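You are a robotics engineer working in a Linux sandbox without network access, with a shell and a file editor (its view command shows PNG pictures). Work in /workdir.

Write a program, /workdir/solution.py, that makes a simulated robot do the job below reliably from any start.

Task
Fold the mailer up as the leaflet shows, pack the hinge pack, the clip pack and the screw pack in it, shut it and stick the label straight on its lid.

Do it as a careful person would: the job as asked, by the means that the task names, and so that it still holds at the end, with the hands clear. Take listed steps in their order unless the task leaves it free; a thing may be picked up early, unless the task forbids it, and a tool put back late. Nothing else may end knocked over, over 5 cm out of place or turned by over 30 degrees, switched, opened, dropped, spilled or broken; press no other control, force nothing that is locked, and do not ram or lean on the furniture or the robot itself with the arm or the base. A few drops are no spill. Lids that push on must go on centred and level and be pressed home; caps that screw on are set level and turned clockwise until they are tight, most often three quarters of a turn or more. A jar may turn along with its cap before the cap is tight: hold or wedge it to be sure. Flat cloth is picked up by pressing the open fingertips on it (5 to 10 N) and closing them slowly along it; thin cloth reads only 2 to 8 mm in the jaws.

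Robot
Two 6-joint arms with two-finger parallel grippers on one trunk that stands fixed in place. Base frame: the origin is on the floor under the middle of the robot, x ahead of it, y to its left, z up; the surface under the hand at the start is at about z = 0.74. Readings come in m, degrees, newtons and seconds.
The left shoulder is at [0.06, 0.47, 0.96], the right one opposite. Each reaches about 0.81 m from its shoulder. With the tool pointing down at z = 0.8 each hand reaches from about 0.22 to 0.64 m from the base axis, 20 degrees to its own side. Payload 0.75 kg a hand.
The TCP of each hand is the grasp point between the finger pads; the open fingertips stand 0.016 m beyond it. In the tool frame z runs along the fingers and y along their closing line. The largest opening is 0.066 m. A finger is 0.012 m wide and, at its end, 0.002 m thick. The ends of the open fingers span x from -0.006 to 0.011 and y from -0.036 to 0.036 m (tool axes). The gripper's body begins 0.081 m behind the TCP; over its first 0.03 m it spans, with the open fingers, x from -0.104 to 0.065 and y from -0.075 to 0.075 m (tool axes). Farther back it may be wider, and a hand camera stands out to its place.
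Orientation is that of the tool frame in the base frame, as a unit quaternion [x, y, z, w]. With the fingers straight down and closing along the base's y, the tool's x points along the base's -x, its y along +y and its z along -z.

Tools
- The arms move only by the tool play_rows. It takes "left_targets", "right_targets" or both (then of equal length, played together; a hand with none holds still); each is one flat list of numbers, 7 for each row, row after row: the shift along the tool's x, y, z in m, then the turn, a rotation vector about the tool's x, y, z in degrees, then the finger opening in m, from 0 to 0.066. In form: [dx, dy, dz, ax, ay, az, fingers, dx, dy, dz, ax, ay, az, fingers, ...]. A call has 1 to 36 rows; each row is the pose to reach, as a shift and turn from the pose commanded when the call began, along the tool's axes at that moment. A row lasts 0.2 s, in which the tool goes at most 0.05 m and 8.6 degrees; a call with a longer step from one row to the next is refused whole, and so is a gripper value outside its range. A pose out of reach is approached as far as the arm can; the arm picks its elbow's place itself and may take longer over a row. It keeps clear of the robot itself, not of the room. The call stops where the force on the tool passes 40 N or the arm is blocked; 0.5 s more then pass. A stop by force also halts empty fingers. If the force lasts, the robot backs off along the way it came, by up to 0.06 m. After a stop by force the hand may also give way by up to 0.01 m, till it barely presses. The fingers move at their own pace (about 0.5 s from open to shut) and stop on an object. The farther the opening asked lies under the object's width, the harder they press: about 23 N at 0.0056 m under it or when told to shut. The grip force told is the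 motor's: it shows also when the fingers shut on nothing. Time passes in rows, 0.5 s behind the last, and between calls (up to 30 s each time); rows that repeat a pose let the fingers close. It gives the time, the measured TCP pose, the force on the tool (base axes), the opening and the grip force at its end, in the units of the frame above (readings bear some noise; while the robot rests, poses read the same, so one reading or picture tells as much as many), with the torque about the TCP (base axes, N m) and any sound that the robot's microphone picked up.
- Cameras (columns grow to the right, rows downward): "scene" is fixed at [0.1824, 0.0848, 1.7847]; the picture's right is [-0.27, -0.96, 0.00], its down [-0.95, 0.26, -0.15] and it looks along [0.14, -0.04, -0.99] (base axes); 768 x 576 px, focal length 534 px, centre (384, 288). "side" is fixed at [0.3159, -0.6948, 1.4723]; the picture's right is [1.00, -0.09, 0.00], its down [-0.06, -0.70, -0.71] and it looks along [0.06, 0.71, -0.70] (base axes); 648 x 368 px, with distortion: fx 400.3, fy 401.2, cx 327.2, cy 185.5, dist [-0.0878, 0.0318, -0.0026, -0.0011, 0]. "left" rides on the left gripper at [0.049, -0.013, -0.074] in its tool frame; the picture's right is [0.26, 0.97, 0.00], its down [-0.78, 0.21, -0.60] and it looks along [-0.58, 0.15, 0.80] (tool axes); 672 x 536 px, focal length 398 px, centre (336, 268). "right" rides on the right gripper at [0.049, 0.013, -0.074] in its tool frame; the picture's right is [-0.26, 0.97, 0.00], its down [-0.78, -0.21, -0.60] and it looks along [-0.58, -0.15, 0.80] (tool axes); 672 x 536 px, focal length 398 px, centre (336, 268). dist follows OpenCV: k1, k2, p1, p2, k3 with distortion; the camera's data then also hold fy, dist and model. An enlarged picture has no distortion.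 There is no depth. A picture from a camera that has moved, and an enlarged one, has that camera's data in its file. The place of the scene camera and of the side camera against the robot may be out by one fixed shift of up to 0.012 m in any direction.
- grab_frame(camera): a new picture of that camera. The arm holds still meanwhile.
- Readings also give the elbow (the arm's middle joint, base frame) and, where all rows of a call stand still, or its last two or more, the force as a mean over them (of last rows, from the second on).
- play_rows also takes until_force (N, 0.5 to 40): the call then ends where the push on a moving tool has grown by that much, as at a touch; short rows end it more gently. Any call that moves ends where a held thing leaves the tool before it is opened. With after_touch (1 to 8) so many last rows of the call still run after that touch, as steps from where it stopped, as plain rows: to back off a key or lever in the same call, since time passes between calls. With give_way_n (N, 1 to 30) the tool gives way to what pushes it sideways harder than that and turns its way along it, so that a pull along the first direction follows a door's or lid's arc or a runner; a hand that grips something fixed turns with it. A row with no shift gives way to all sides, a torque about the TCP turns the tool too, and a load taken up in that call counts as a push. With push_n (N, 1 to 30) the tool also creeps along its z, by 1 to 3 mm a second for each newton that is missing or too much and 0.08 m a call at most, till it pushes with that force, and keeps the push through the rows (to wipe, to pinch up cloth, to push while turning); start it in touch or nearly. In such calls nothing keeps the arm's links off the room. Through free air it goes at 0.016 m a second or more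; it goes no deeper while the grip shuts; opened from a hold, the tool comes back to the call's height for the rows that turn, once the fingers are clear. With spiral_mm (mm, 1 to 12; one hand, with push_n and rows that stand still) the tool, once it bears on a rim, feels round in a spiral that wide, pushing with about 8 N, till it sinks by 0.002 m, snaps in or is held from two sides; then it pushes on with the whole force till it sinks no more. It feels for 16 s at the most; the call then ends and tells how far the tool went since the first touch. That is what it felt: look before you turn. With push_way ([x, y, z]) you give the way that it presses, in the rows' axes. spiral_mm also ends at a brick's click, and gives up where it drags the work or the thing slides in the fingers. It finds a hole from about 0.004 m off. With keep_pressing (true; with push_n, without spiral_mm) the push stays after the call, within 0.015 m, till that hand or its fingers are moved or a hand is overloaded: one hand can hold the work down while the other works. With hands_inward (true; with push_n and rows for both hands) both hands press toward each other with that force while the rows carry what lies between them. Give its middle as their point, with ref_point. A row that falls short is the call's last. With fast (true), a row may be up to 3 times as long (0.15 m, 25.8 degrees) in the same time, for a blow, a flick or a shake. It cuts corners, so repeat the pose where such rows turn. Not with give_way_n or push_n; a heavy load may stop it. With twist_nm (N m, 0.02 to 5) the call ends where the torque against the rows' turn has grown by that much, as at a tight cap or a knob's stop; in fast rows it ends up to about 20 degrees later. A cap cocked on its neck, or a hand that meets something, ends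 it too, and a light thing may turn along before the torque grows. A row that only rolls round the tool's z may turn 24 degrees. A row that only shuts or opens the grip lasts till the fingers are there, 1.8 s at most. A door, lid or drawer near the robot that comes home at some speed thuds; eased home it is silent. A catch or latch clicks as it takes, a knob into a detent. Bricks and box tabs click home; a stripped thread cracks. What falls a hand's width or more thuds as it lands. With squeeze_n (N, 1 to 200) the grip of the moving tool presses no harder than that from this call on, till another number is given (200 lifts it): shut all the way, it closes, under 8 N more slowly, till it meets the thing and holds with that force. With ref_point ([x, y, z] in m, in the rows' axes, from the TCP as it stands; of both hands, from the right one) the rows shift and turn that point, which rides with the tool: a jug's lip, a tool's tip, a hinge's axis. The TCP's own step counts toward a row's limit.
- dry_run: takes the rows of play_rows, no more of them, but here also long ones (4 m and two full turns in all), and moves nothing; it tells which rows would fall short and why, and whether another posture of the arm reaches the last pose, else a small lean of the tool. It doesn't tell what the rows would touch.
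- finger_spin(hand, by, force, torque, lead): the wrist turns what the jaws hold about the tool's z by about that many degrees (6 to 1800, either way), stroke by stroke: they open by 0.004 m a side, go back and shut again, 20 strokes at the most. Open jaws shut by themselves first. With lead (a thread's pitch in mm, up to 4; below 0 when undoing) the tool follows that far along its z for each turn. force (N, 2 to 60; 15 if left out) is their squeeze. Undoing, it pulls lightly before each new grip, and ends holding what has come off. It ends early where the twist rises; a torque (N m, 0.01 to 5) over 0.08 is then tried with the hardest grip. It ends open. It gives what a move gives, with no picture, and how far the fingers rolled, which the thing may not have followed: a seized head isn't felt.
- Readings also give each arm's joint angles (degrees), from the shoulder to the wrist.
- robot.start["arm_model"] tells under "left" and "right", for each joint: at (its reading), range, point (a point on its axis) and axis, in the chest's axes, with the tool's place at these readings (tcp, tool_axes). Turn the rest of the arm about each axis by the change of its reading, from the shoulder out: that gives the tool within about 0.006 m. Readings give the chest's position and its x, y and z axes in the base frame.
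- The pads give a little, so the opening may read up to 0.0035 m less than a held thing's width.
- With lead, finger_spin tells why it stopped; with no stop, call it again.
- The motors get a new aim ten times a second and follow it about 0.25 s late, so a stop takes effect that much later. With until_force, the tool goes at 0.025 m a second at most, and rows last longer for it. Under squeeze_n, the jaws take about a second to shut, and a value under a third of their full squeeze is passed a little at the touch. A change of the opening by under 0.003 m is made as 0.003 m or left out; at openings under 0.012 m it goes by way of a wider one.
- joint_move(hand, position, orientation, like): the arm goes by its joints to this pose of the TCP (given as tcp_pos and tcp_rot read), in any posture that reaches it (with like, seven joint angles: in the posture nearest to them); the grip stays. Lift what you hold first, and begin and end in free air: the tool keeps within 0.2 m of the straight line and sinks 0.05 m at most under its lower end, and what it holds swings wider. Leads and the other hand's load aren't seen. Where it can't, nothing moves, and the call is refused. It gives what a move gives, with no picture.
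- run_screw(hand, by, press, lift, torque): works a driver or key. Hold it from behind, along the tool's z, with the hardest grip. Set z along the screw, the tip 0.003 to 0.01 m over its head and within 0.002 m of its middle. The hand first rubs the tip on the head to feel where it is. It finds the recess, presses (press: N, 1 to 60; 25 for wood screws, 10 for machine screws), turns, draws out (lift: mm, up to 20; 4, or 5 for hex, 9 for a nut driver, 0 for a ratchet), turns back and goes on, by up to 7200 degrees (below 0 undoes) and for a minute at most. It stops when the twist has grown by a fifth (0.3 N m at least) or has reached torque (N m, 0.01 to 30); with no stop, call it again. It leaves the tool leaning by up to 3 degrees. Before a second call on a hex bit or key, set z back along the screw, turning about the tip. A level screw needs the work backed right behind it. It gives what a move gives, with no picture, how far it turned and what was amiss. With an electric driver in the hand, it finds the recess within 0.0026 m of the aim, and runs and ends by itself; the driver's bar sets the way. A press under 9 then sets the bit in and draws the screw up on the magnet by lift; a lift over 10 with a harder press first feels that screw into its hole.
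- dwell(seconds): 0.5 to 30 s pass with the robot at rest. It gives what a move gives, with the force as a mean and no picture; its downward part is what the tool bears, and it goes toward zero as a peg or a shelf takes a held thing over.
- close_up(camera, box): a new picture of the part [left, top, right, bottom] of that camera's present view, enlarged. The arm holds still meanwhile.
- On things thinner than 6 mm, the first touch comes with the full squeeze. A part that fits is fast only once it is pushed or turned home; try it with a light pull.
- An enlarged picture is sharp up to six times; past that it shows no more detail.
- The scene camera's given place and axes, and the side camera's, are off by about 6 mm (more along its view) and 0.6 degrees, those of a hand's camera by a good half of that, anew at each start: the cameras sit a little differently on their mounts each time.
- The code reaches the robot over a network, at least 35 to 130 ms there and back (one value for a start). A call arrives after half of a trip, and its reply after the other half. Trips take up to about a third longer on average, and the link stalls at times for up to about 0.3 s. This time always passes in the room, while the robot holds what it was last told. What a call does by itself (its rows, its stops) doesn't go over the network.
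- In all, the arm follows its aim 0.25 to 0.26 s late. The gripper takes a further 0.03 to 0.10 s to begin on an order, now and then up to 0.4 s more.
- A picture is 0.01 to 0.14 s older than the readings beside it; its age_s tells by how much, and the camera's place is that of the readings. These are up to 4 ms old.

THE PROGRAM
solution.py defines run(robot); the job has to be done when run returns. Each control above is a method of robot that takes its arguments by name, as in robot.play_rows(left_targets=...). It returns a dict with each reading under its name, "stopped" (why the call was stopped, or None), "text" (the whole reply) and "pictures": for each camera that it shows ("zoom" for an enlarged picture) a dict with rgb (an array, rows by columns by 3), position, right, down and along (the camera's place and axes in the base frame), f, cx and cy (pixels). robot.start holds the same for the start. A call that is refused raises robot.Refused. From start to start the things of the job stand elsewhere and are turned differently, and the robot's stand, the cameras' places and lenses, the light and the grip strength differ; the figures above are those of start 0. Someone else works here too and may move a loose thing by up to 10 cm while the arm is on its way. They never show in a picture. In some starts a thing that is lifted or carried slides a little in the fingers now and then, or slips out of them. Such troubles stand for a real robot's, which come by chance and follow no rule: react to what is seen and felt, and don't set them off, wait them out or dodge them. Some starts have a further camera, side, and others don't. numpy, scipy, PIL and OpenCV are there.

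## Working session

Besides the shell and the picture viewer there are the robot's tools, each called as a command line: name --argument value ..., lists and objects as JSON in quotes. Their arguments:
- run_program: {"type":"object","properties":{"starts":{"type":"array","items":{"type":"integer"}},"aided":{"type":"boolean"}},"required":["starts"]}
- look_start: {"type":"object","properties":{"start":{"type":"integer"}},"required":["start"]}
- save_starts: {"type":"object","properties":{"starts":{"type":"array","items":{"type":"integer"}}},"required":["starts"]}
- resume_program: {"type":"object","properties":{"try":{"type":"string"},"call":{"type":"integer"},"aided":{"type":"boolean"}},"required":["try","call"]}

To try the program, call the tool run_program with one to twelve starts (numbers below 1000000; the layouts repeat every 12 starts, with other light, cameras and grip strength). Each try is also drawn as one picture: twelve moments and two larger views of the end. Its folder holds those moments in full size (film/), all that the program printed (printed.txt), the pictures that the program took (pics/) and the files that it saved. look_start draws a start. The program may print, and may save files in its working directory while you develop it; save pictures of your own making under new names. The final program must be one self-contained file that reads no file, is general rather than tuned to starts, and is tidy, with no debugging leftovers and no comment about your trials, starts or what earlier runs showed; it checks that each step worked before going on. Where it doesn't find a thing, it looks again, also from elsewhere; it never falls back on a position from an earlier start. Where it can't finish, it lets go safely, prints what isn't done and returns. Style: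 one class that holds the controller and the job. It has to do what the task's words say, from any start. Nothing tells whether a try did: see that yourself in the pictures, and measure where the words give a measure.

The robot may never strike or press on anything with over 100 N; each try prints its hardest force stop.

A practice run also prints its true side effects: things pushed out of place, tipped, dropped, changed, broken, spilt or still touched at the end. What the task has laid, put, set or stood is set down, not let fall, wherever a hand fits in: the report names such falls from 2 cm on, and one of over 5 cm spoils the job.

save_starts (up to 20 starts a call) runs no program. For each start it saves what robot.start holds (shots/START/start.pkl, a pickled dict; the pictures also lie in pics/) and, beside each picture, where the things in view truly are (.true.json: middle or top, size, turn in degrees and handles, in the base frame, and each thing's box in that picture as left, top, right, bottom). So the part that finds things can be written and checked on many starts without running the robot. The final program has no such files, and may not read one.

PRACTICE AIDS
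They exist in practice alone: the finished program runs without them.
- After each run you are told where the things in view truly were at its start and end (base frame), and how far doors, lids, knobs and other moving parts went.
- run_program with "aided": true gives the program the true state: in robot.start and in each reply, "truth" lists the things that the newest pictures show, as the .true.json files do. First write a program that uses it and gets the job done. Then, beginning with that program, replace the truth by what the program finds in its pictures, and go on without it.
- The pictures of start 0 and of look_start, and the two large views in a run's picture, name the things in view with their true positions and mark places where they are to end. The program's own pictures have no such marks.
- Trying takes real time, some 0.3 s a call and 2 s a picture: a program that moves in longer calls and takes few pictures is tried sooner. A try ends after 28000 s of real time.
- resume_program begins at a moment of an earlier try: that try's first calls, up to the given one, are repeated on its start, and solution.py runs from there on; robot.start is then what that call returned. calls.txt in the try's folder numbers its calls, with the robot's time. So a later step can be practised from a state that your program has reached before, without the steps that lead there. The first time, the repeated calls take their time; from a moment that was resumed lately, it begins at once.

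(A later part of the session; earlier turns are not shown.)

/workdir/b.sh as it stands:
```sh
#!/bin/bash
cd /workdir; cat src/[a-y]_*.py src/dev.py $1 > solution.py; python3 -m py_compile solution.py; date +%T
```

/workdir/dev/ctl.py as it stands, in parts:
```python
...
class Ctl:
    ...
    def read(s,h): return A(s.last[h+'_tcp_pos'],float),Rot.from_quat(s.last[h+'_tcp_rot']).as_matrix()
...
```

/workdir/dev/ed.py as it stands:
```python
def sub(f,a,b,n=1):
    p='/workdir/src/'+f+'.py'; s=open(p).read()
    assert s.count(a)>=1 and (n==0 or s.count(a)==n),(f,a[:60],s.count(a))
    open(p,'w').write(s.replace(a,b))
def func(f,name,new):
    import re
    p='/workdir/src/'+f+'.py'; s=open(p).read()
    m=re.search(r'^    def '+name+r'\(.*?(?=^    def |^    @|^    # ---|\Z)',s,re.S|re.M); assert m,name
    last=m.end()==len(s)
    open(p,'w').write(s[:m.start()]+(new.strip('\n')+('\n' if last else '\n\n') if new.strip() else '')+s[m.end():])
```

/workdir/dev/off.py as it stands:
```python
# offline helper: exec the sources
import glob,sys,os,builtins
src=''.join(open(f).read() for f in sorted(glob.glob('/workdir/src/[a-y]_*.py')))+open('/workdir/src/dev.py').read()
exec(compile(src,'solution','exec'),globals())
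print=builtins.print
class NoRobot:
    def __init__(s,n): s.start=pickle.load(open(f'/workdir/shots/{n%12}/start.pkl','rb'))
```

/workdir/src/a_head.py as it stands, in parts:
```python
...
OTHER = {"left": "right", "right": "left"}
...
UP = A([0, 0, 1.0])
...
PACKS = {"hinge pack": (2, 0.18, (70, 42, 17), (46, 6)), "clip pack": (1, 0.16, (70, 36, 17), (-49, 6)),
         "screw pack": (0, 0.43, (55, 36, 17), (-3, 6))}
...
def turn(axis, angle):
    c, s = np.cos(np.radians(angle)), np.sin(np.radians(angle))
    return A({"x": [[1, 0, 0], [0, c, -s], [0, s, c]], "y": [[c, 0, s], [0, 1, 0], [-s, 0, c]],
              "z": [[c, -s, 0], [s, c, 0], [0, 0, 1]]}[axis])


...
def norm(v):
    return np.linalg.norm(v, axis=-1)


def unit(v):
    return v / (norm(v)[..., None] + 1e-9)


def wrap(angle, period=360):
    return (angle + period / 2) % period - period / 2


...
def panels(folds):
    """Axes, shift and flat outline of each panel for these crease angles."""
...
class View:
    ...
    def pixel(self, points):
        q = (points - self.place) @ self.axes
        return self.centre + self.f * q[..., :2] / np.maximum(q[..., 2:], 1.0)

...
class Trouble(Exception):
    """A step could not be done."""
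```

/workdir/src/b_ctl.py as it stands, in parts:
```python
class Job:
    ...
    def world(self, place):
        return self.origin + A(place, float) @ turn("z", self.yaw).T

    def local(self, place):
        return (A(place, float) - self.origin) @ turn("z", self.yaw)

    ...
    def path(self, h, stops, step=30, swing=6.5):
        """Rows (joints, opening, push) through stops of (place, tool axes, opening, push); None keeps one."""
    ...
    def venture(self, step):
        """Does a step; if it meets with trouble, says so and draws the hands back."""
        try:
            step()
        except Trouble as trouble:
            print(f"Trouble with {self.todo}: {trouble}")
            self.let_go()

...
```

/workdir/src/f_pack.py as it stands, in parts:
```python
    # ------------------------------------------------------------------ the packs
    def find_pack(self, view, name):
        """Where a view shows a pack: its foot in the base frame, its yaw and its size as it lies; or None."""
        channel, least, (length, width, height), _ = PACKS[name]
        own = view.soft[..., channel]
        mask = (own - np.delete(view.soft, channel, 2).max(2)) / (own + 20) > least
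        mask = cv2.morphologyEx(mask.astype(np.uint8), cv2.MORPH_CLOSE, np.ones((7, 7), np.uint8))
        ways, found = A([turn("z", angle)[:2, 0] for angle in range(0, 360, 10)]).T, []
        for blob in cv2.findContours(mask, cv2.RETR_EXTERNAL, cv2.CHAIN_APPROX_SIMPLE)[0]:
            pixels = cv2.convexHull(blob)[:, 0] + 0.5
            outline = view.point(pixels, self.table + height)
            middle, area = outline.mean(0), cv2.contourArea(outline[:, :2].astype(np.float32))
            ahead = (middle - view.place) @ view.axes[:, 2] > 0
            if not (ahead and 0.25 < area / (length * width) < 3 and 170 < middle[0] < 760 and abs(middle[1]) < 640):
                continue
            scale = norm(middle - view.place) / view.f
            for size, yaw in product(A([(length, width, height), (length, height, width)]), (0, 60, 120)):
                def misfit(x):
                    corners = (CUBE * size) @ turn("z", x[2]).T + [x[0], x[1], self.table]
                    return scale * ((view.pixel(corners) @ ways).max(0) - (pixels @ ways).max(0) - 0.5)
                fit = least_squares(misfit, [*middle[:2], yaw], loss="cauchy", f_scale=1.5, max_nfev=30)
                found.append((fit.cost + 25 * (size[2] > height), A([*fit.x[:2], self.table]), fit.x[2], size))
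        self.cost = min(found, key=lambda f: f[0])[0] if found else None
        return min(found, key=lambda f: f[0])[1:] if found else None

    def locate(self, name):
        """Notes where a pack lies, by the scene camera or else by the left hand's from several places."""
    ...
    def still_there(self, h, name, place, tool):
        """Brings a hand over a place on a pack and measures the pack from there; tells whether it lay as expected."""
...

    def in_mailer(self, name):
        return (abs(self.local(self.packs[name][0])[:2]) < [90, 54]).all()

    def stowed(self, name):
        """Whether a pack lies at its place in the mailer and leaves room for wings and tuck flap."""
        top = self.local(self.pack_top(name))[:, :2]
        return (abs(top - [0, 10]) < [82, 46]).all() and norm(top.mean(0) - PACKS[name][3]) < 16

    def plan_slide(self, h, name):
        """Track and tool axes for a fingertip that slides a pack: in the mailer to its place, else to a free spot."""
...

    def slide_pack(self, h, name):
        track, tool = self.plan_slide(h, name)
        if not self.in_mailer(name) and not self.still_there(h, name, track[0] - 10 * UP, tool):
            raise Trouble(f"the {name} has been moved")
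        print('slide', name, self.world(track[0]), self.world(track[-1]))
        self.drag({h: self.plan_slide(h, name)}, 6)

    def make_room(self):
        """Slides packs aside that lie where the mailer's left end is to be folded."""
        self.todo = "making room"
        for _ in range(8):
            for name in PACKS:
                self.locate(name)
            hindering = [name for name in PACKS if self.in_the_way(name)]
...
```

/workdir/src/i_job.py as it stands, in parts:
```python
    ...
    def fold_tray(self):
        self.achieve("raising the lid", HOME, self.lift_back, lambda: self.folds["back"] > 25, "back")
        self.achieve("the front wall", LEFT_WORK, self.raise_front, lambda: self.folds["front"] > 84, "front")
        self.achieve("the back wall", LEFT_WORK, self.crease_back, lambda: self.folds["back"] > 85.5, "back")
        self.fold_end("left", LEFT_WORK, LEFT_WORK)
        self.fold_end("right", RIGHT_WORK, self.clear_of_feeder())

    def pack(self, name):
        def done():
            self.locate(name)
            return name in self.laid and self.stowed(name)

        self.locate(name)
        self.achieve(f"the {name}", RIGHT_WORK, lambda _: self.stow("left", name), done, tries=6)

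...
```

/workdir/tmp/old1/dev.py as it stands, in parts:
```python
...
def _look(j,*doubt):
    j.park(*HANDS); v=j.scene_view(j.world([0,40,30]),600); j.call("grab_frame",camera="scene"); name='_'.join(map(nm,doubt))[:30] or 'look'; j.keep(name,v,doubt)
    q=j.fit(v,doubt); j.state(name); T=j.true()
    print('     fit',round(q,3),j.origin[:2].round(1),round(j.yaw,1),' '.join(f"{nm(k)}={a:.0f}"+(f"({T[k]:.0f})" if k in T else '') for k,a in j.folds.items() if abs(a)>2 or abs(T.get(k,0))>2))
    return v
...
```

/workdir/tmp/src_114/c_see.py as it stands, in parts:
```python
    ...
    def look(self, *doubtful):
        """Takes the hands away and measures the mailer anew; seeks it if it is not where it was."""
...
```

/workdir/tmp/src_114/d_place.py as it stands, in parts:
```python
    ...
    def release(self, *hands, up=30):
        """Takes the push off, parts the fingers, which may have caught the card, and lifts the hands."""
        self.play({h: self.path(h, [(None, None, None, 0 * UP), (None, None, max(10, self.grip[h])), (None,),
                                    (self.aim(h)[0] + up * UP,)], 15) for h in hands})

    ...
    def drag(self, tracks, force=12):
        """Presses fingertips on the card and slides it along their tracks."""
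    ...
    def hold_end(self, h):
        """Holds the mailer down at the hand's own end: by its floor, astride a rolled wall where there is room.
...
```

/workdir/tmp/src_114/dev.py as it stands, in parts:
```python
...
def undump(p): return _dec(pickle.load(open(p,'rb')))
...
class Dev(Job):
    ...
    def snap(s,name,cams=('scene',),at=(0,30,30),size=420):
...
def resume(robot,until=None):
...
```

View /workdir/tmp/a.png

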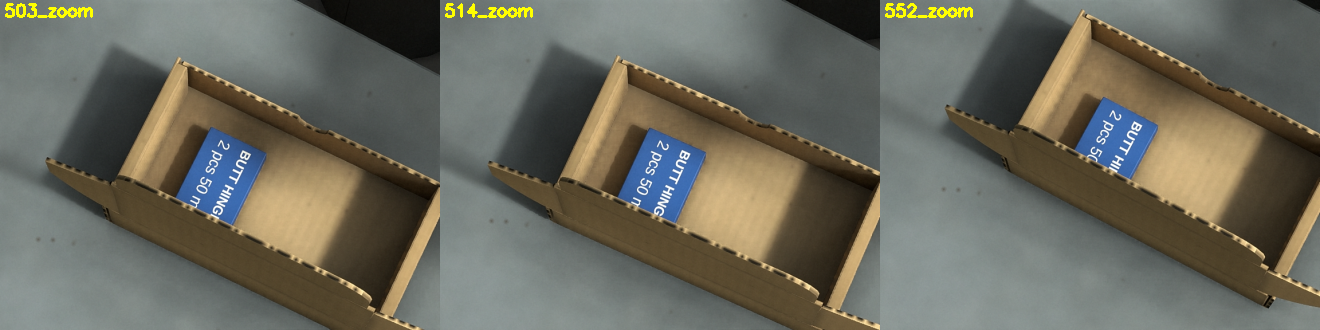

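```bash
cd /workdir; cat src/c_see.py
```

```text
    # ------------------------------------------------------------------ seeing the folded mailer
    def placed(self, state):
        """Axes, shift and flat outline of each panel in the base frame."""
        frame, origin = turn("z", state["yaw"]), A([state["x"], state["y"], self.table])
        return {key: (frame @ axes, origin + frame @ shift, shape) for key, (axes, shift, shape) in panels(state).items()}

    def sketch(self, view, state):
        """The mailer as a view from above would show it: 1 on its faces and 2 on cut edges that face up."""
        image, parts = np.zeros(view.rgb.shape[:2], np.uint8), []
        for key, (axes, shift, shape) in self.placed(state).items():
            face = shape @ axes[:, :2].T + shift
            cuts = CUTS[key] @ axes.T + shift
            along = cuts[:, 1] - cuts[:, 0]
            upward = np.cross(along, axes[:, 2]) / norm(along)[:, None]
            upward *= np.sign(((cuts[:, 0] - face.mean(0)) * upward).sum(1))[:, None]
            parts.append((face[:, 2].max(), [face, face + 3 * axes[:, 2]], cuts[upward[:, 2] > 0.6]))
        for _, faces, cuts in sorted(parts, key=lambda part: part[0]):
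            for face in np.round(16 * view.pixel(A(faces)) - 8).astype(np.int32):
                cv2.fillPoly(image, [face], 1, shift=4)
            cv2.polylines(image, np.round(16 * view.pixel(cuts) - 8).astype(np.int32), False, 2, 2, shift=4)
        return image

    def hidden(self, view):
        """The part of a view that the arms hide."""
        if view.hand:
            return self.finger_mask(view, 7)
        mask = np.zeros(view.rgb.shape[:2], np.uint8)
        for h in HANDS:
            q = self.joints(h)
            (place, tool), links = self.true_pose(h, q), chain(h, q + self.zero[h])[1][1:4]
            wider = np.outer([1, 1, 1, 0, 0, 0, 0], [0, self.opening(h) / 2, 0]) + 5
            parts = [place + A(list(product(*zip(low - more, high + more)))) @ tool.T for (low, high), more in zip(HAND_BOXES, wider)]
            parts += [(ends[:, None] + 110 * (CUBE - UP / 2)).reshape(-1, 3) for ends in (links[:2], links[1:])]
            for part in parts:
                cv2.fillConvexPoly(mask, cv2.convexHull(view.pixel(part).clip(-9999, 9999).astype(np.int32)), 1)
        return mask

    def evidence(self, view):
        """Per pixel: what speaks for a face of the card and for the dashes of a cut edge; what is hidden; how brown it is."""
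        red, blue, hidden = view.soft[..., 0], view.soft[..., 2], self.hidden(view)
        ground = view.point(np.moveaxis(np.indices(red.shape)[::-1], 0, -1).astype(float), self.table)
        warmth = (red - blue) / (red + blue + 10)
        rough = (self.cardness(view.soft) > 0.5) & ((abs(ground[..., :2] - [400, 0]) < [250, 480]).all(-1) | bool(view.hand))
        if rough.mean() < 0.003:
            raise Trouble("the mailer is not to be seen")
        card, table = np.median(warmth[rough]), np.median(warmth[~rough])
        brown = (warmth - table) / (card - table)
        face = np.clip((brown - 0.68) / 0.3, -0.5, 0.5) * rough - 0.5 * ~rough
        grey = view.soft.mean(2)
        dashes = np.sqrt(cv2.cornerMinEigenVal(grey, 5).clip(0)) / (cv2.blur(grey, (7, 7)) + 25)
        return face * (hidden == 0), cv2.GaussianBlur(dashes, (0, 0), 1.2) * rough / 0.012, hidden, brown.clip(0, 1)

    def refine(self, view, evidence, state, expected, spread):
        """Draws the mailer's outline and cut edges onto those in the view; also gives the share of its outline found."""
        (_, dashes, hidden, brown), keys = evidence, list(state)

        def rim(values, offset=0):
            axes, shift, _ = zip(*self.placed(dict(zip(keys, values))).values())
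            axes, shift = A(axes)[RIM_PANEL], A(shift)[RIM_PANEL]
            return (axes @ (RIM + offset * UP)[..., None])[..., 0] + shift, (axes @ RIM_ALONG[..., None])[..., 0], axes[..., 2]

        def misfit(values):
            error = ((view.pixel(rim(values, offset)[0]) - at) * normal).sum(1)[good]
            return np.r_[np.arcsinh(error / leeway) / 2, (values - [expected[k] for k in keys]) / [spread[k] for k in keys]]

        values = A([state[key] for key in keys])
        for reach in (9, 5, 3.5):
            image, (points, along, thick) = self.sketch(view, dict(zip(keys, values))), rim(values)
            across = unit(np.cross(along, points - view.place))
            drawn = [map_coordinates(image, view.pixel(points + k * across).T[::-1] - 0.5, order=0) for k in (-2.8, 0, 2.8)]
            shown = map_coordinates(hidden, view.pixel(points).T[::-1] - 0.5, order=0) == 0
            outward = across * np.where(drawn[2] == 0, 1, -1)[:, None]
            cut, outline = drawn[1] == 2, (drawn[0] == 0) != (drawn[2] == 0)
            offset = 1.5 * np.sign((thick * outward).sum(1))[:, None]
            edge = view.edges(brown, rim(values, offset)[0], along, outward, reach)
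            offset *= ~cut[:, None]
            ridge = view.edges(dashes, points, along, outward, reach, ridge=True)
            at, normal, leeway = np.where(cut[:, None], ridge[0], edge[0]), edge[1], reach / 4
            good = np.where(cut, ridge[2] > 1.5, outline & (edge[2] > 0.13)) & shown
            values = least_squares(misfit, values, max_nfev=5).x
        return dict(zip(keys, values)), (edge[2] > 0.13)[outline & shown].sum() / ((outline & shown).sum() + 1)

    def fit(self, view, doubtful=()):
        """Fits the mailer's frame and creases to a view and tells how well; the doubtful creases may be at any angle."""
        evidence = face, dashes, hidden, _ = self.evidence(view)
        cut = (np.maximum(face, 0) + np.minimum(dashes, 2.5) - 0.8) * (hidden == 0)
        area, creases = (norm(self.origin - view.place) / view.f) ** 2, self.folds
        state = expected = {"x": self.origin[0], "y": self.origin[1], "yaw": self.yaw, **creases}
        spread = {**dict.fromkeys(creases, 1.5), "front": 6, "back": 6, "x": 30, "y": 30, "yaw": 30}
        choices = {key: [side_folds(key[1], angles) for angles in SIDE_STATES] if key[0] == "outer"
                   else LID_STATES if key == "lid"
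                   else [{key: a} for a in np.arange(-30 if key[0] in EARS else 0, 120, 2.0)] for key in doubtful}
        spread.update({key: 30 for choice in choices.values() for key in choice[0]})
        if self.locked:             # a rolled side holds the walls upright
            spread.update(front=1.5, back=3)
            choices.update(front=[], back=[])

        def score(state):
            image = self.sketch(view, state)
            strain = sum(4 * abs(state[key] - angle) / spread[key] for key, angle in creases.items())
            return area * (face[image == 1].sum() + cut[image == 2].sum()) - strain

        for step in (8, 4, 4, 2):
            for key in (key for key in state if spread[key] > 2):
                changes = [{key: state[key] + way * step / (1 + (key == "yaw"))} for way in (0, -1, 1)]
                state = max(({**state, **change} for change in changes + choices.get(key, []) * (step > 2)), key=score)
        for side in (-1, 1):
            if state["outer", side] > 72:       # a side stands that steep only when it is rolled
                state.update(side_folds(side, SIDE_STATES[-1]))
                creases.update(side_folds(side, SIDE_STATES[-1]))
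                spread.update(side_folds(side, [1.5] * 3))
        expected = {key: state[key] if spread[key] > 6 else value for key, value in expected.items()}
        state, share = self.refine(view, evidence, state, expected, spread)
        self.origin, self.yaw = A([state.pop("x"), state.pop("y"), self.table]), state.pop("yaw")
        self.folds = {key: state[key] if spread[key] > 2 else angle for key, angle in creases.items()}
        return share

    def seek_mailer(self, about):
        """Finds the mailer, as far as it is folded, anywhere on the table and within a quarter turn of that yaw."""
        view = self.scene_view()
        face = self.evidence(view)[0]
        card = cv2.morphologyEx((face > 0).astype(np.uint8), cv2.MORPH_CLOSE, np.ones((5, 5), np.uint8))
        _, _, sizes, middles = cv2.connectedComponentsWithStats(card)
        seen, found = view.point(middles[1 + sizes[1:, 4].argmax()], self.table + 30), []
        for yaw in np.arange(-90, 90, 5.0) + about:
            state = {"x": seen[0], "y": seen[1], "yaw": yaw, **self.folds}
            drawn = view.point(np.argwhere(self.sketch(view, state)).mean(0)[::-1], self.table + 30)
            state["x"], state["y"] = (2 * seen - drawn)[:2]
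            gain = face[self.sketch(view, state) > 0].sum() * (1 - abs(yaw - about) / 1200)
            found.append((gain, state["x"], state["y"], wrap(yaw)))
        _, x, y, self.yaw = max(found)
        self.origin = A([x, y, self.table])

    def look(self, *doubtful):
        """Takes the hands away and measures the mailer anew; seeks it if it is not where it was."""
        self.park(*HANDS)
        folds, yaw, results = self.folds, self.yaw, []
        for about, more in ((None, ()), (yaw, ()), (yaw, ("front", "back")), (yaw + 180, ())):
            self.folds = folds
            if about is not None:
                self.seek_mailer(about)
            view = self.scene_view(self.world([0, 40, 30]), 600)
            results.append((self.fit(view, (*doubtful, *more)), self.origin, self.yaw, self.folds))
            if results[-1][0] > 0.75:
                break
        share, self.origin, self.yaw, self.folds = max(results, key=lambda result: result[0])
        if share < 0.6:
            raise Trouble("the mailer is not as it should be")

    def check_place(self):
        """Makes sure, past the hands, that the mailer still lies where it was."""
        known = origin, yaw, _ = self.origin, self.yaw, self.folds
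        share = self.fit(self.scene_view(self.world([0, 40, 30]), 600))
        moved = share < 0.5 or norm(self.origin - origin) > 7 or abs(self.yaw - yaw) > 4
        self.origin, self.yaw, self.folds = known
        if moved:
            raise Trouble("the mailer has been moved")

    def view_room(self):
        """Notes the post bin and the label feeder as things to keep clear of."""
        view, inside = self.scene_view(), True
        for height in (35, 90):
            colours, grid = self.plan_view(view, self.table + height, 14)
            red, green, blue = np.moveaxis(colours, -1, 0)
            inside = inside & (green - blue > 0.55 * (green + 15)) & (red > 0.95 * green) & (grid[..., 0] > 520)
        rim = grid[cv2.morphologyEx(inside.astype(np.uint8), cv2.MORPH_OPEN, np.ones((2, 2), np.uint8)) > 0]
        x, y, _, yaw = self.find_label()[:4]
        feeder = A(list(product(range(-60, 61, 15), range(-20, 101, 15), [40, FEEDER_HEIGHT]))) @ turn("z", yaw).T
        self.room = np.vstack([ROOM, feeder + [x, y, self.table]]
                              + [np.c_[rim, np.full(len(rim), self.table + height)] for height in (35, 90)])
```

```bash
cd /workdir; python3 - <<'E'
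import sys; sys.path.insert(0,'dev')
from ed import *
sub('f_pack','''            scale = norm(middle - view.place) / view.f
''','''            scale = norm(middle - view.place) / view.f
            slack = np.where(self.by_card(view, outline)[(pixels @ ways).argmax(0)], 0, np.inf)     # it may go on unseen
''')
sub('f_pack','''                    return scale * ((view.pixel(corners) @ ways).max(0) - (pixels @ ways).max(0) - 0.5)
''','''                    return scale * np.minimum(slack, (view.pixel(corners) @ ways).max(0) - (pixels @ ways).max(0) - 0.5)
''')
sub('f_pack','''    def find_pack(self, view, name):''','''    def by_card(self, view, points):
        """Which of these points a view shows at the very rim of the mailer's card, or not at all."""
        near = np.zeros(len(points), bool)
        for axes, shift, shape in panels(self.folds).values():
            eye, ends = (self.local(view.place) - shift) @ axes, (self.local(points) - shift) @ axes
            for k in np.flatnonzero(eye[2] * ends[:, 2] < 0):
                crossing = eye + (ends[k] - eye) * eye[2] / (eye[2] - ends[k, 2])
                near[k] |= cv2.pointPolygonTest(shape.astype(np.float32), tuple(crossing[:2]), True) > -6
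        return near

    def find_pack(self, view, name):''')
E
sed -n 1,139p src/dev.py | grep -n 'pkl\|def ' | head -50
```

```text
4:def print(*a):
6:def _enc(o):
11:def _dec(o):
18:def dump(o,p): pickle.dump(_enc(o),open(p,'wb'))
19:def undump(p): return _dec(pickle.load(open(p,'rb')))
22:    def __init__(s, robot, load=None):
29:    def call(s,name,**a):
36:    def play(s,plans,*a,**k):
44:    def check(s,name):
45:        d={k:v for k,v in s.__dict__.items() if k!='robot'}; dump(d,f'ck_{name}.pkl'); print(f'== checkpoint {name} call {s.n} t={s.now["t"]}')
46:    def show(s,tag,*hs):
50:    def snap(s,name,cams=('scene',),at=(0,30,30),size=420):
60:    def state(s,tag=''):
66:def run(robot):
69:def lower(place,tool,g):
71:def _ang(s,tag='',*cams):
75:def _angle(s,name):
82:def _true(s): return {k:s.T['mailer '+n]['now'] for k,n in NAMES.items() if 'mailer '+n in s.T and s.T['mailer '+n]['t']>=s.now['t']-.01}
84:def _keep(s,name,view,doubt=()):
86:    dump(dict(hid=s.hidden(view),doubt=doubt,view=view,T=s.T,true=s.true(),origin=s.origin,yaw=s.yaw,folds=dict(s.folds),table=s.table),f'g{s.k:03d}_{name}.pkl')
88:def load(robot,name='cal',run='024'):
90:    F=[(abs(undump(f)['now']['t']-robot.start['t']),f) for f in glob.glob(f'/workdir/runs/{run}_start*/ck_{name}.pkl')]
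92:def _fit(j,v,doubt=()):
100:        dump(dict(hid=j.hidden(v),doubt=doubt,view=v,T={},true={},origin=before[0],yaw=before[1],folds=before[2],table=j.table),f'g{j.k:03d}_look.pkl')
105:def nm(k): return k if isinstance(k,str) else k[0].replace(' ear','E')+'LR'[k[1]>0]
108:def _attempts(j,what,tries):
116:def _skipper(name):
117:    def f(j,*a,**k):
123:def resume(robot,until=None):
129:        c=undump(os.path.dirname(f)+f'/ck_{n}.pkl'); L=open(os.path.dirname(f)+'/calls.txt').read().split('\n') if os.path.exists(os.path.dirname(f)+'/calls.txt') else []
130:        if any(l.startswith(f"{c['n']} {T:.1f} s") for l in L): G.append((d,os.path.dirname(f)+f'/ck_{n}.pkl',n))
134:def finish(j):
```

```bash
cd /workdir; cat > tmp/d7.py <<'E'
exec(open('/workdir/dev/off.py').read())
for d in sorted(glob.glob('/workdir/runs/11[34]_start*')+glob.glob('/workdir/runs/108_start*')):
    f=d+'/ck_the_tuck_flap0.pkl'
    if not os.path.exists(f): continue
    j=Dev(None,load=f)
    g=undump(d+f'/g{j.k:03d}_look.pkl'); v=g['view']
    out=[]
    for n in PACKS:
        new=j.find_pack(v,n); c=j.cost
        j.by_card=lambda v,p:np.zeros(len(p),bool)
        old=j.find_pack(v,n); del j.by_card
        fm=lambda s:None if s is None else '%3.0f %3.0f %3.0f'%(*(j.local(s[0])[:2]-PACKS[n][3]),wrap(s[1]-j.yaw-90,180))
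        out.append(f'{fm(old)} ->{fm(new)} c{c:3.0f}' if new else 'none')
    print(d.split('/')[-1][4:],' | '.join(out))
E
python3 tmp/d7.py
```

```text
Traceback (most recent call last):
  File "/workdir/tmp/d7.py", line 6, in <module>
    g=undump(d+f'/g{j.k:03d}_look.pkl'); v=g['view']
  File "solution", line 1919, in undump
FileNotFoundError: [Errno 2] No such file or directory: '/workdir/runs/108_start48/g000_look.pkl'
```

```bash
cd /workdir; sed -n 20,35p src/dev.py; sed -n 92,104p src/dev.py; cat runs/114_start79/pics/503_zoom.json | tr -d ' \n' | cut -c1-600
```

```text
AB={'left':'L','right':'R','front':'f','back':'b','outer':'o','inner':'i','wall':'w','top':'t','ear':'e'}
class Dev(Job):
    def __init__(s, robot, load=None):
        s.T={}; s.n=0; s.k=0; s.t0=time.time()
        if load:
            s.folds={}; s.cast=dict.fromkeys(('scene',*HANDS),1); s.room=ROOM; s.clicks=0; s.locked=set(); s.laid=set(); s.packs={}; s.bent={h:1 for h in HANDS}; s.__dict__.update(undump(load)); s.folds={**dict.fromkeys(list(PANELS)[1:],0.),**s.folds}; s.robot=robot; s.k=0; s.trace=0; s.t0=time.time()
        else:
            super().__init__(robot); s.cams=dict(robot.start['pictures'])
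            for t in robot.start.get('truth') or []: s.T[t['name']]=dict(t,t=0)
    def call(s,name,**a):
        r=super().call(name,**a); s.n+=1
        for t in r.get('truth') or []: s.T[t['name']]=dict(t,t=s.now['t'])
        if r.get('stopped'): print('STOP',s.n,r['stopped'])
        for l in r.get('text','').split('\n'):
            if name not in ('grab_frame','close_up') and l.strip() and not l.startswith(('t:','left_','right_','left joints','right joints','chest','truth','stops so far','stopped in')): print('TEXT',s.n,s.now['t'],l[:200])
        return r
def _fit(j,v,doubt=()):
    before=j.origin,j.yaw,dict(j.folds); j.lastview=None
    q=Job.fit(j,v,doubt); j.lastq=q
    if j.T:
        after=j.origin,j.yaw,j.folds; j.origin,j.yaw,j.folds=before
        j.call("grab_frame",camera="scene"); j.keep('_'.join(map(nm,doubt))[:30] or 'look',v,doubt); j.origin,j.yaw,j.folds=after; j.state('look')
    else:
        j.k+=1; cv2.imwrite(f's{j.k:03d}_look.png',v.rgb[:,:,::-1])
        dump(dict(hid=j.hidden(v),doubt=doubt,view=v,T={},true={},origin=before[0],yaw=before[1],folds=before[2],table=j.table),f'g{j.k:03d}_look.pkl')
    T=j.true()
    print('     fit',round(q,3),j.origin[:2].round(1),round(j.yaw,1),' '.join(f"{nm(k)}={a:.0f}"+(f"({T[k]:.0f})" if k in T else '') for k,a in j.folds.items() if k in doubt or k in ('front','back') or (k[0] in ('top','inner') and ('outer',k[1]) in doubt)))
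    return q
Dev.fit=_fit
{"position":[0.6247,0.1248,2.1365],"right":[-0.4883,0.8727,0.0],"down":[0.8481,0.4746,-0.2357],"along":[-0.2057,-0.1151,-0.9718],"f":3646.2,"cx":347.1,"cy":175.1,"age_s":0.045}
```

```bash
cd /workdir; sed -i "s#g=undump(d+f'/g{j.k:03d}_look.pkl')#g=undump(d+f'/g{undump(f)[\"k\"]:03d}_look.pkl')#" tmp/d7.py; python3 tmp/d7.py
```

```text
start48   1   3   0 ->  1   3   0 c 27 |  -2   2  -0 -> -2   2  -0 c 24 |  -0  -1   1 -> -0  -1   1 c 19
start49  -0  -4   0 -> -0  -4   0 c 33 |  -2   6  -1 -> -2   6  -1 c 33 |  -1   8   2 -> -1   8   2 c 13
start50  -2   2   0 -> -2   2   0 c 34 |  -6   7  -2 -> -6   7  -2 c 30 |  -3   4  -1 -> -3   4  -1 c 13
start51   2  -6   1 ->  2  -6   1 c 54 |  -1  -7   0 -> -1  -7   0 c 47 |   1  -2   0 ->  1  -2   0 c 10
start52   2   3   3 ->  2   3   3 c 26 |  -4   3   2 -> -4   3   2 c 32 |  -1  -0  -0 -> -1  -0  -0 c 13
start53   1   3  -1 ->  1   3  -1 c 26 |  -2   2  -4 -> -2   2  -4 c 31 |  -0   2   1 -> -0   2   1 c 15
start54   1  -0   2 ->  1  -0   2 c 20 |  -3  -1  -1 -> -3  -1  -1 c 22 |  -1   1   1 -> -1   1   1 c  6
start55   1   3   1 ->  1   3   1 c 39 |  -3   2  -0 -> -3   2  -0 c 36 |  -1   4  -0 -> -1   4  -0 c 15
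start57   2   1   1 ->  2   1   1 c 32 |  -4   1   1 -> -4   1   1 c 40 |  -0  -0  -0 -> -0  -0  -0 c 22
start58   2  -5   0 ->  2  -5   0 c 49 |  -1  -5  -0 -> -1  -5  -0 c 47 |  -0  -2   0 -> -0  -2   0 c 10
start56  -0   3   1 -> -0   3   1 c 22 |  -3   2  -0 -> -3   2  -0 c 16 |  -2   1   0 -> -2   1   0 c  9
start59   1   3   2 ->  1   3   2 c 39 |  -3   7  -1 -> -3   7  -1 c 34 |  -2   4   0 -> -2   4   0 c 18
start60   3   4   1 ->  3   4   1 c 27 |  -3   2  -1 -> -3   2  -1 c 33 |   0   4  -0 ->  0   4  -0 c 15
start61   1  -3   1 ->  1  -3   1 c 19 |  -0  -2  -1 -> -0  -2  -1 c 25 |   1  -2   1 ->  1  -2   1 c 11
start63   2  -2   0 ->  2  -2   0 c 19 |  -5   0   0 -> -5   0   0 c 21 |   2  -1   1 ->  2  -1   1 c 14
start64   1   1   0 ->  1   1   0 c 31 |  -5   2   1 -> -5   2   1 c 31 |  -2   2   1 -> -2   2   1 c 12
start65   2 -10   1 ->  2 -10   1 c 71 |  -4 -10   1 -> -4 -10   1 c 59 |  -0  -1  -1 -> -0  -1  -1 c 27
start66   0   1   2 ->  0   1   2 c 38 |  -4   2   1 -> -4   2   1 c 35 |  -3   0   0 -> -3   0   0 c 22
start67   2   3   2 ->  2   3   2 c 30 |  -3  -2  -1 -> -3  -2  -1 c 31 |   0   2   1 ->  0   2   1 c 20
start69  -1   1   1 -> -1   1   1 c 37 |  -3   1   0 -> -3   1   0 c 37 |  -2   3   0 -> -2   3   0 c 21
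start70  -3  -3  -0 -> -3  -3  -0 c 38 |  -5  -7  -1 -> -5  -7  -1 c 36 |  -5   0   2 -> -5   0   2 c 21
start71   2   2   1 ->  2   2   1 c 26 |  -1   3   1 -> -1   3   1 c 32 |   1  -0   0 ->  1  -0   0 c 10
start72  -1   4   0 -> -1   4   0 c 39 |  -3   4   0 -> -3   4   0 c 37 |  -2   3  -0 -> -2   3  -0 c 21
start73   0  -0   1 ->  0  -0   1 c 26 |  -4  -1  -1 -> -4  -1  -1 c 29 |  -2  -2   0 -> -2  -2   0 c 15
start74   0   3   1 ->  0   3   1 c 35 |  -2   5  -2 -> -2   5  -2 c 36 |  -1   3   1 -> -1   3   1 c 16
start75   2  -2   1 ->  2  -2   1 c 36 |  -2   2  -3 -> -2   2  -3 c 37 |  -1   1   1 -> -1   1   1 c 24
start76  -3   6   1 -> -3   6   1 c 37 |  -5   2   2 -> -5   2   2 c 40 |  -4   4   1 -> -4   4   1 c 27
start77   1   4   1 ->  1   4   1 c 15 |  -1   1  -0 -> -1   1  -0 c 31 |   0   5   1 ->  0   5   1 c 11
start78   1   4   1 ->  1   4   1 c 35 |  -5  -1   2 -> -5  -1   2 c 34 |  -2  -0   1 -> -2  -0   1 c 21
start79   1 -20   1 ->  1 -20   1 c 97 |  -2  -1  -3 -> -2  -1  -3 c 84 |  -0 -12   0 -> -0 -12   0 c 58
start80   1   3   2 ->  1   3   2 c 26 |  -5   2  -0 -> -5   2  -0 c 34 |  -2   0   0 -> -2   0   0 c 16
start81   1   4   0 ->  1   4   0 c 31 |  -6   8  -6 -> -6   8  -6 c 36 |  -1   7   0 -> -1   7   0 c 21
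start82  -2  -2   0 -> -2  -2   0 c 28 |  -5  -3   1 -> -5  -3   1 c 27 |  -1   3   0 -> -1   3   0 c 13
```

```bash
cd /workdir; sed -n 1,40p src/f_pack.py; cat > tmp/d8.py <<'E'
exec(open('/workdir/dev/off.py').read())
d='/workdir/runs/114_start79'; f=d+'/ck_the_tuck_flap0.pkl'
j=Dev(None,load=f)
v=undump(d+f'/g{undump(f)["k"]:03d}_look.pkl')['view']
print(j.folds, j.local(v.place))
print(j.by_card(v,j.world(np.c_[np.full(12,40),np.arange(-50,70,10),np.full(12,17)])))
E
python3 tmp/d8.py
```

```text
    # ------------------------------------------------------------------ the packs
    def by_card(self, view, points):
        """Which of these points a view shows at the very rim of the mailer's card, or not at all."""
        near = np.zeros(len(points), bool)
        for axes, shift, shape in panels(self.folds).values():
            eye, ends = (self.local(view.place) - shift) @ axes, (self.local(points) - shift) @ axes
            for k in np.flatnonzero(eye[2] * ends[:, 2] < 0):
                crossing = eye + (ends[k] - eye) * eye[2] / (eye[2] - ends[k, 2])
                near[k] |= cv2.pointPolygonTest(shape.astype(np.float32), tuple(crossing[:2]), True) > -6
        return near

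    def find_pack(self, view, name):
        """Where a view shows a pack: its foot in the base frame, its yaw and its size as it lies; or None."""
        channel, least, (length, width, height), _ = PACKS[name]
        own = view.soft[..., channel]
        mask = (own - np.delete(view.soft, channel, 2).max(2)) / (own + 20) > least
        mask = cv2.morphologyEx(mask.astype(np.uint8), cv2.MORPH_CLOSE, np.ones((7, 7), np.uint8))
        ways, found = A([turn("z", angle)[:2, 0] for angle in range(0, 360, 10)]).T, []
        for blob in cv2.findContours(mask, cv2.RETR_EXTERNAL, cv2.CHAIN_APPROX_SIMPLE)[0]:
            pixels = cv2.convexHull(blob)[:, 0] + 0.5
            outline = view.point(pixels, self.table + height)
            middle, area = outline.mean(0), cv2.contourArea(outline[:, :2].astype(np.float32))
            ahead = (middle - view.place) @ view.axes[:, 2] > 0
            if not (ahead and 0.25 < area / (length * width) < 3 and 170 < middle[0] < 760 and abs(middle[1]) < 640):
                continue
            scale = norm(middle - view.place) / view.f
            slack = np.where(self.by_card(view, outline)[(pixels @ ways).argmax(0)], 0, np.inf)     # it may go on unseen
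            for size, yaw in product(A([(length, width, height), (length, height, width)]), (0, 60, 120)):
                def misfit(x):
                    corners = (CUBE * size) @ turn("z", x[2]).T + [x[0], x[1], self.table]
                    return scale * np.minimum(slack, (view.pixel(corners) @ ways).max(0) - (pixels @ ways).max(0) - 0.5)
                fit = least_squares(misfit, [*middle[:2], yaw], loss="cauchy", f_scale=1.5, max_nfev=30)
                found.append((fit.cost + 25 * (size[2] > height), A([*fit.x[:2], self.table]), fit.x[2], size))
        self.cost = min(found, key=lambda f: f[0])[0] if found else None
        return min(found, key=lambda f: f[0])[1:] if found else None

    def locate(self, name):
        """Notes where a pack lies, by the scene camera or else by the left hand's from several places."""
        for view in self.looks("left", (400, 570), (430, 150), (300, 300), (430, 400), (280, 500), (330, 0)):
{'front': 90.0, 'back': np.float64(88.3941388318083), 'lid': 0.0, 'tuck': 0.0, ('front ear', -1): 90.0, ('front ear', 1): 90.0, ('back ear', -1): 90.0, ('back ear', 1): 90.0, ('wing', -1): 14, ('wing', 1): 0.0, ('outer', -1): 90.0, ('outer', 1): 90.0, ('top', -1): 90.0, ('top', 1): 90.0, ('inner', -1): 90.0, ('inner', 1): 90.0} [ -82.23  244.67 1384.49]
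[False False False False False False False False False  True  True False]
```

```bash
cd /workdir; python3 - <<'E'
import sys,re; sys.path.insert(0,'dev')
from ed import *
s=open('src/f_pack.py').read()
a=s.index('    def by_card'); b=s.index('    def find_pack')
open('src/f_pack.py','w').write(s[:a]+s[b:])
sub('f_pack','''            slack = np.where(self.by_card(view, outline)[(pixels @ ways).argmax(0)], 0, np.inf)     # it may go on unseen
''','''            lidward = unit(view.pixel(middle + turn("z", self.yaw)[:, 1]) - view.pixel(middle)) @ ways > 0.1
            slack = np.where(lidward & self.over_floor(middle), 0, np.inf)      # the lid may hide its far end
''')
sub('f_pack','''    def in_mailer(self, name):
        return (abs(self.local(self.packs[name][0])[:2]) < [90, 54]).all()
''','''    def over_floor(self, place):
        return (abs(self.local(place)[:2]) < [90, 54]).all()

    def in_mailer(self, name):
        return self.over_floor(self.packs[name][0])
''')
E
sed -i 's/j.by_card=lambda v,p:np.zeros(len(p),bool)/j.over_floor=lambda p:False/; s/del j.by_card/del j.over_floor/' tmp/d7.py; python3 tmp/d7.py | awk 'NR%2==0 || /start(79|65|51|58|70)/'
```

```text
start49  -0  -4   0 ->  0   0   0 c  1 |  -2   6  -1 -> -2  10  -1 c  4 |  -1   8   2 -> -1   9   3 c  2
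start51   2  -6   1 ->  1   3   2 c  3 |  -1  -7   0 -> -1   0  -1 c  3 |   1  -2   0 ->  0  -1   0 c  1
start53   1   3  -1 ->  0   4   1 c  4 |  -2   2  -4 -> -0   4  -2 c 10 |  -0   2   1 ->  0   4   0 c  4
start55   1   3   1 -> -0   8   2 c  2 |  -3   2  -0 -> -4   6  -0 c  2 |  -1   4  -0 -> -1   6  -0 c  1
start58   2  -5   0 ->  2   3  -1 c  3 |  -1  -5  -0 ->  0   1   0 c  3 |  -0  -2   0 -> -0  -0   1 c  1
start59   1   3   2 ->  1   3   2 c  2 |  -3   7  -1 -> -3   8  -1 c  1 |  -2   4   0 -> -1   5   0 c  1
start61   1  -3   1 ->  2  -1   1 c  2 |  -0  -2  -1 -> -0  -1  -1 c  1 |   1  -2   1 ->  1  -1   1 c  1
start64   1   1   0 -> -1   4   1 c  5 |  -5   2   1 -> -7   5   1 c  8 |  -2   2   1 -> -3   3   1 c  1
start65   2 -10   1 ->  1   5   1 c  2 |  -4 -10   1 -> -5   0   1 c  4 |  -0  -1  -1 -> -1   2   1 c  1
start66   0   1   2 -> -2   5   2 c  5 |  -4   2   1 -> -4   3   0 c  4 |  -3   0   0 -> -3   2   0 c  2
start69  -1   1   1 -> -1   6   0 c  2 |  -3   1   0 -> -4   6  -1 c  2 |  -2   3   0 -> -2   5   0 c  1
start70  -3  -3  -0 -> -2  -1   2 c 13 |  -5  -7  -1 -> -7  -5   2 c  9 |  -5   0   2 -> -5   1   1 c  6
start71   2   2   1 ->  1   4   1 c  1 |  -1   3   1 -> -1   6   0 c  3 |   1  -0   0 ->  1   1  -0 c  1
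start73   0  -0   1 ->  0   2   1 c  2 |  -4  -1  -1 -> -4   2  -1 c  1 |  -2  -2   0 -> -2  -0  -0 c  1
start75   2  -2   1 ->  3   2   1 c  2 |  -2   2  -3 -> -2   3  -2 c  3 |  -1   1   1 -> -0   3   1 c  3
start77   1   4   1 ->  1   6   1 c  1 |  -1   1  -0 ->  1   4  -2 c  8 |   0   5   1 ->  1   6  -1 c  1
start79   1 -20   1 ->  1  12   0 c  2 |  -2  -1  -3 -> -2  -1  -1 c  3 |  -0 -12   0 -> -1  -2  -3 c  3
start81   1   4   0 ->  0   5   1 c  1 |  -6   8  -6 -> -7   9  -5 c  3 |  -1   7   0 -> -1   9  -0 c  1
```

```bash
cd /workdir; python3 - <<'E'
import sys,re; sys.path.insert(0,'dev')
from ed import *
sub('f_pack','''        return (abs(top - [0, 10]) < [82, 46]).all() and norm(top.mean(0) - PACKS[name][3]) < 16
''','''        return (abs(top - [0, 14]) < [82, 50]).all() and abs(top[:, 0].mean() - PACKS[name][3][0]) < 14
''')
func('f_pack','slide_pack','''    def slide_pack(self, h, name):
        """Slides a pack with a fingertip on its top; the mailer is held if the pack lies in it."""
        holders = [OTHER[h]] * int(self.in_mailer(name))
        track, tool = self.plan_slide(h, name)
        if holders:
            self.hold_end(*holders)
        elif not self.still_there(h, name, track[0] - 10 * UP, tool):
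            raise Trouble(f"the {name} has been moved")
        print('slide', name, self.world(track[0]), self.world(track[-1]))
        self.drag({h: self.plan_slide(h, name)}, 6)
        if holders:
            self.release(*holders)
''')
func('f_pack','slide_pack','''    def slide_pack(self, h, name):
        """Slides a pack with a fingertip on its top; the mailer is held if the pack lies in it."""
        if self.in_mailer(name):
            self.hold_end(OTHER[h])
            self.drag({h: self.plan_slide(h, name)}, 6)
            self.release(OTHER[h])
            return
        track, tool = self.plan_slide(h, name)
        if not self.still_there(h, name, track[0] - 10 * UP, tool):
            raise Trouble(f"the {name} has been moved")
        print('slide', name, self.world(track[0]), self.world(track[-1]))
        self.drag({h: self.plan_slide(h, name)}, 6)
''')
E
for r in 113_start63 113_start67 114_start75 114_start78 108_start58; do echo $r; T=1 W=100 ./seg.sh $r '===== the front wall 0' 60 | grep -A7 'F=\[0.7 6.5' | cut -c1-90| head -9; ./seg.sh $r '===== the front wall 0' 12 | grep 'held\|fit' | cut -c1-100; done; sed -n 105,139p src/dev.py; cat r.sh
```

```text
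113_start63
~ 208 t=277.3 l p=[ 57.6 -75.7   7.4] e=[0.6 0.9 1.3] F=[0.7 6.5 0. ] op=66 | r p=[71.2 23
~ 209 t=281.5 l p=[ 32.5 -11.2  40.4] e=[-24.5  48.4  -4.6] F=[ 0.4  4.3 -0.9] op=66 | r p
  more -30.1 -1.5
~ 210 t=282.5 l p=[ 38.  -23.3  40.8] e=[-19.   36.3  -4.2] F=[ 0.4  3.3 -2. ] op=66 | r p
crank 6.5 -0.2 0.9 [-18.96  36.34  -4.23]
~ 211 t=283.7 l p=[ 55.3 -86.   41.5] e=[-1.7 -0.4 -3.5] F=[0. 0. 0.] op=66 | r p=[71.8 22
~ 213 t=285.9 l p=[ 21.6 -75.5  10.1] e=[-2.9  3.8 -0.6] F=[0. 0. 0.] op=66 | r p=[71.9 22
~ 214 t=286.7 l p=[ 25.3 -80.8  10.5] e=[ 0.8 -1.5 -0.2] F=[0. 0. 0.] op=66 | r p=[71.9 22
--
     fit 0.996 [385.9 -19.2] -88.7 front=4 back=44
held t=305.4 l p=[29.2 17.4 31.2] err=[-6.2  9.2 -4.9] rot=[0.1 0.4 0.6] op=65.7
     fit 0.953 [387.8 -18.1] -89.6 front=8 back=44
113_start67
~ 198 t=263.0 l p=[ 56.4 -73.6   8. ] e=[-0.6  3.   1.7] F=[0.7 6.5 0. ] op=66 | r p=[71.5
~ 199 t=267.3 l p=[ 37.2 -11.2  48.3] e=[-19.8  46.2   3. ] F=[ 0.4  4.3 -0.9] op=66 | r p
  more -34.1 -1.5
~ 200 t=268.3 l p=[ 42.2 -22.5  46.1] e=[-14.8  34.9   0.9] F=[ 0.4  3.3 -2. ] op=66 | r p
crank 6.5 0.1 3.0 [-14.83  34.93   0.87]
~ 201 t=269.5 l p=[ 58.4 -88.   45.7] e=[ 1.4 -2.4  0.5] F=[0. 0. 0.] op=66 | r p=[71.7 22
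~ 203 t=272.1 l p=[ 25.  -79.1  10. ] e=[ 0.5  0.1 -0.7] F=[0. 0. 0.] op=66 | r p=[71.7 22
~ 204 t=272.9 l p=[ 23.9 -80.1   9.7] e=[-0.6 -0.8 -0.9] F=[0. 0. 0.] op=66 | r p=[71.8 22
     fit 0.996 [387.3 -16.5] -89.3 front=3 back=45
held t=296.3 l p=[33.7  7.7 35.1] err=[-1.7 -0.4 -0.9] rot=[ 0.   0.7 -0.1] op=65.9
     fit 0.997 [390.2 -14.3] -89.6 front=91 back=45
114_start75
~ 216 t=291.5 l p=[ 56.4 -76.5   8. ] e=[-0.6  0.1  1.7] F=[0.7 6.5 0. ] op=66 | r p=[72.9
~ 217 t=295.8 l p=[ 35.  -15.9  44. ] e=[-22.   44.5  -1.2] F=[ 0.4  4.3 -0.9] op=66 | r p
  more -29.9 -1.5
~ 218 t=296.8 l p=[ 41.4 -25.6  42.7] e=[-15.6  34.8  -2.5] F=[ 0.4  3.3 -2. ] op=66 | r p
crank 6.5 0.0 0.1 [-15.6   34.75  -2.49]
~ 219 t=298.0 l p=[ 57.  -87.9  41.4] e=[-0.  -2.3 -3.8] F=[0. 0. 0.] op=66 | r p=[73.  21
~ 221 t=300.5 l p=[ 23.6 -77.1  10.3] e=[-0.9  2.1 -0.4] F=[0. 0. 0.] op=66 | r p=[73.1 21
~ 222 t=301.4 l p=[ 23.4 -81.   10.3] e=[-1.1 -1.7 -0.4] F=[0. 0. 0.] op=66 | r p=[73.1 21
     fit 0.984 [389.1 -18.8] -88.8 front=3 back=44
held t=322.2 l p=[36.1  3.3 34.1] err=[ 0.7 -4.8 -1.9] rot=[ 0.2  0.8 -0.7] op=65.9
     fit 0.993 [391.7 -17.7] -89.3 front=91 back=44
held t=364.1 l p=[-81.9 -31.7 102.8] err=[-1.9 -1.6  0.8] rot=[ 0.6  0.2 -0.5] op=0.0
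114_start78
~ 247 t=332.3 l p=[ 56.5 -75.3   7.5] e=[-0.5  1.3  1.7] F=[0.7 6.5 0. ] op=66 | r p=[71.6
~ 248 t=336.5 l p=[ 35.2 -10.9  43. ] e=[-21.8  48.3  -1.8] F=[ 0.4  4.3 -0.9] op=66 | r p
  more -32.1 -1.5
~ 249 t=337.4 l p=[ 40.7 -22.4  41.1] e=[-16.3  36.7  -3.7] F=[ 0.4  3.3 -2. ] op=66 | r p
crank 6.5 -0.5 1.3 [-16.35  36.74  -3.66]
~ 250 t=338.6 l p=[ 56.  -84.9  41.7] e=[-1.   0.7 -3. ] F=[0. 0. 0.] op=66 | r p=[71.7 20
~ 252 t=340.8 l p=[ 23.6 -77.9   9.6] e=[-1.   1.4 -1. ] F=[0. 0. 0.] op=66 | r p=[71.8 20
~ 253 t=341.7 l p=[ 24.  -78.2  10.9] e=[-0.5  1.1  0.2] F=[0. 0. 0.] op=66 | r p=[71.8 20
     fit 0.984 [386.9 -17. ] -88.4 front=5 back=44
held t=365.7 l p=[35.   5.1 32.1] err=[-0.4 -3.  -3.9] rot=[-0.   1.  -0.4] op=66.0
     fit 0.895 [389.1 -16.8] -89.0 front=93 back=44
108_start58
~ 278 t=363.8 l p=[ 57.1 -74.5   9.2] e=[0.1 2.1 0.8] F=[0.7 6.5 0. ] op=66 | r p=[72.8 19
~ 279 t=368.0 l p=[ 36.8 -10.5  51. ] e=[-20.2  47.9   3.6] F=[ 0.4  4.3 -0.9] op=66 | r p
crank 6.5 2.1 2.1 [-20.21  47.89   3.63]
~ 280 t=369.5 l p=[ 58.3 -88.6  48.4] e=[ 1.3 -3.   1. ] F=[0. 0. 0.] op=66 | r p=[73.4 19
~ 282 t=371.6 l p=[ 24.9 -80.2   9.9] e=[ 0.3 -0.9 -0.8] F=[0. 0. 0.] op=66 | r p=[73.4 19
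~ 283 t=372.5 l p=[ 24.2 -79.5   9.4] e=[-0.3 -0.3 -1.3] F=[0. 0. 0.] op=66 | r p=[73.4 19
~ 284 t=373.3 l p=[ 24.6 -78.2  11.7] e=[0.1 1.1 1. ] F=[0. 0. 0.] op=66 | r p=[73.4 19.4 
~ 285 t=374.1 l p=[ 23.4 -78.1  10.6] e=[-1.1  1.1 -0.1] F=[0. 0. 0.] op=66 | r p=[73.4 19
     fit 0.996 [381.8 -18. ] -89.4 front=2 back=44
held t=394.6 l p=[37.8  9.2 37.8] err=[2.4 1.  1.8] rot=[ 0.7  0.2 -0.7] op=66.0
     fit 0.996 [383.3 -17.5] -90.8 front=91 back=43
def nm(k): return k if isinstance(k,str) else k[0].replace(' ear','E')+'LR'[k[1]>0]

class Enough(Exception): pass
def _attempts(j,what,tries):
    skip=getattr(j,'skip',None); first=0
    if getattr(j,'ending',0): raise Enough
    if skip: j.skip=None; first=int(skip[-1])
    if getattr(j,'until',None) and j.until in what: j.ending=1
    for a in range(first,tries):
        print('=====',what,a,j.n,j.now['t']); j.check(f'{what}{a}'.replace(' ','_')); yield a
Dev.attempts=_attempts
def _skipper(name):
    def f(j,*a,**k):
        skip=getattr(j,'skip',None)
        if skip and not (name=='achieve' and a[0].replace(' ','_')==skip[:-1]): return
        return getattr(Job,name)(j,*a,**k)
    setattr(Dev,name,f)
for n_ in ('achieve','get_ready','view_room','make_room','locate'): _skipper(n_)
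def resume(robot,until=None):
    import glob
    F=sorted((abs(float(l.split('t=')[1])-robot.start['t']),f,l.split()[2]) for f in glob.glob('/workdir/runs/*/log.txt') if f>'/workdir/runs/089' for l in open(f) if l.startswith('== checkpoint') and l.split()[2][-1].isdigit())
    T=robot.start['t']; G=[]
    for d,f,n in F:
        if d>40: break
        c=undump(os.path.dirname(f)+f'/ck_{n}.pkl'); L=open(os.path.dirname(f)+'/calls.txt').read().split('\n') if os.path.exists(os.path.dirname(f)+'/calls.txt') else []
        if any(l.startswith(f"{c['n']} {T:.1f} s") for l in L): G.append((d,os.path.dirname(f)+f'/ck_{n}.pkl',n))
    F=G
    print('resume',F[0]); j=Dev(robot,load=F[0][1]); j.skip=F[0][2]; j.until=until; j.ending=0
    return j
def finish(j):
    try: j.work(); print('ALL DONE')
    except Enough: print('ENOUGH')
    except Trouble as t:
        print('NOT DONE',j.todo,t); j.let_go()
    j.snap('end',size=400); j.check('end')
#!/bin/bash
# r.sh 'until' : build a solution that resumes at the matching checkpoint and stops after that step
cd /workdir; echo "def main(robot):
    finish(resume(robot, ${1:+\"$1\"}))" > dev/r.py; ./b.sh dev/r.py
```

```bash
cd /workdir; python3 - <<'E'
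import sys,re; sys.path.insert(0,'dev')
from ed import *
sub('i_job','''lambda: self.folds["front"] > 84, "front")''','''lambda: self.folds["front"] > 84, "front", tries=6)''')
E
cat > dev/t2.py <<'E'
def main(robot):
    j=resume(robot); j.skip=None
    def rep(n):
        j.look(); j.locate(n); print('rel',n,j.local(j.packs[n][0]).round(1),j.stowed(n))
    n='hinge pack'; rep(n)
    old=PACKS[n]
    PACKS[n]=(*old[:3],(40,-8)); j.venture(lambda:j.slide_pack('left',n)); rep(n)
    PACKS[n]=old; j.venture(lambda:j.slide_pack('left',n)); rep(n)
    j.until='screw'
    n='clip pack'; old=PACKS[n]
    PACKS[n]=(*old[:3],(-49,-10)); j.pack(n); rep(n) 
    PACKS[n]=old; j.venture(lambda:j.slide_pack('left',n)); rep(n)
    j.snap('end',size=400)
E
sed -i 's/PACKS\[n\]=(\*old\[:3\],(-49,-10)); j.pack(n); rep(n) /PACKS[n]=(*old[:3],(-49,-8)); j.locate(n); j.stow("left",n); rep(n)/' dev/t2.py; ./b.sh dev/t2.py
```

```text
21:59:44
```

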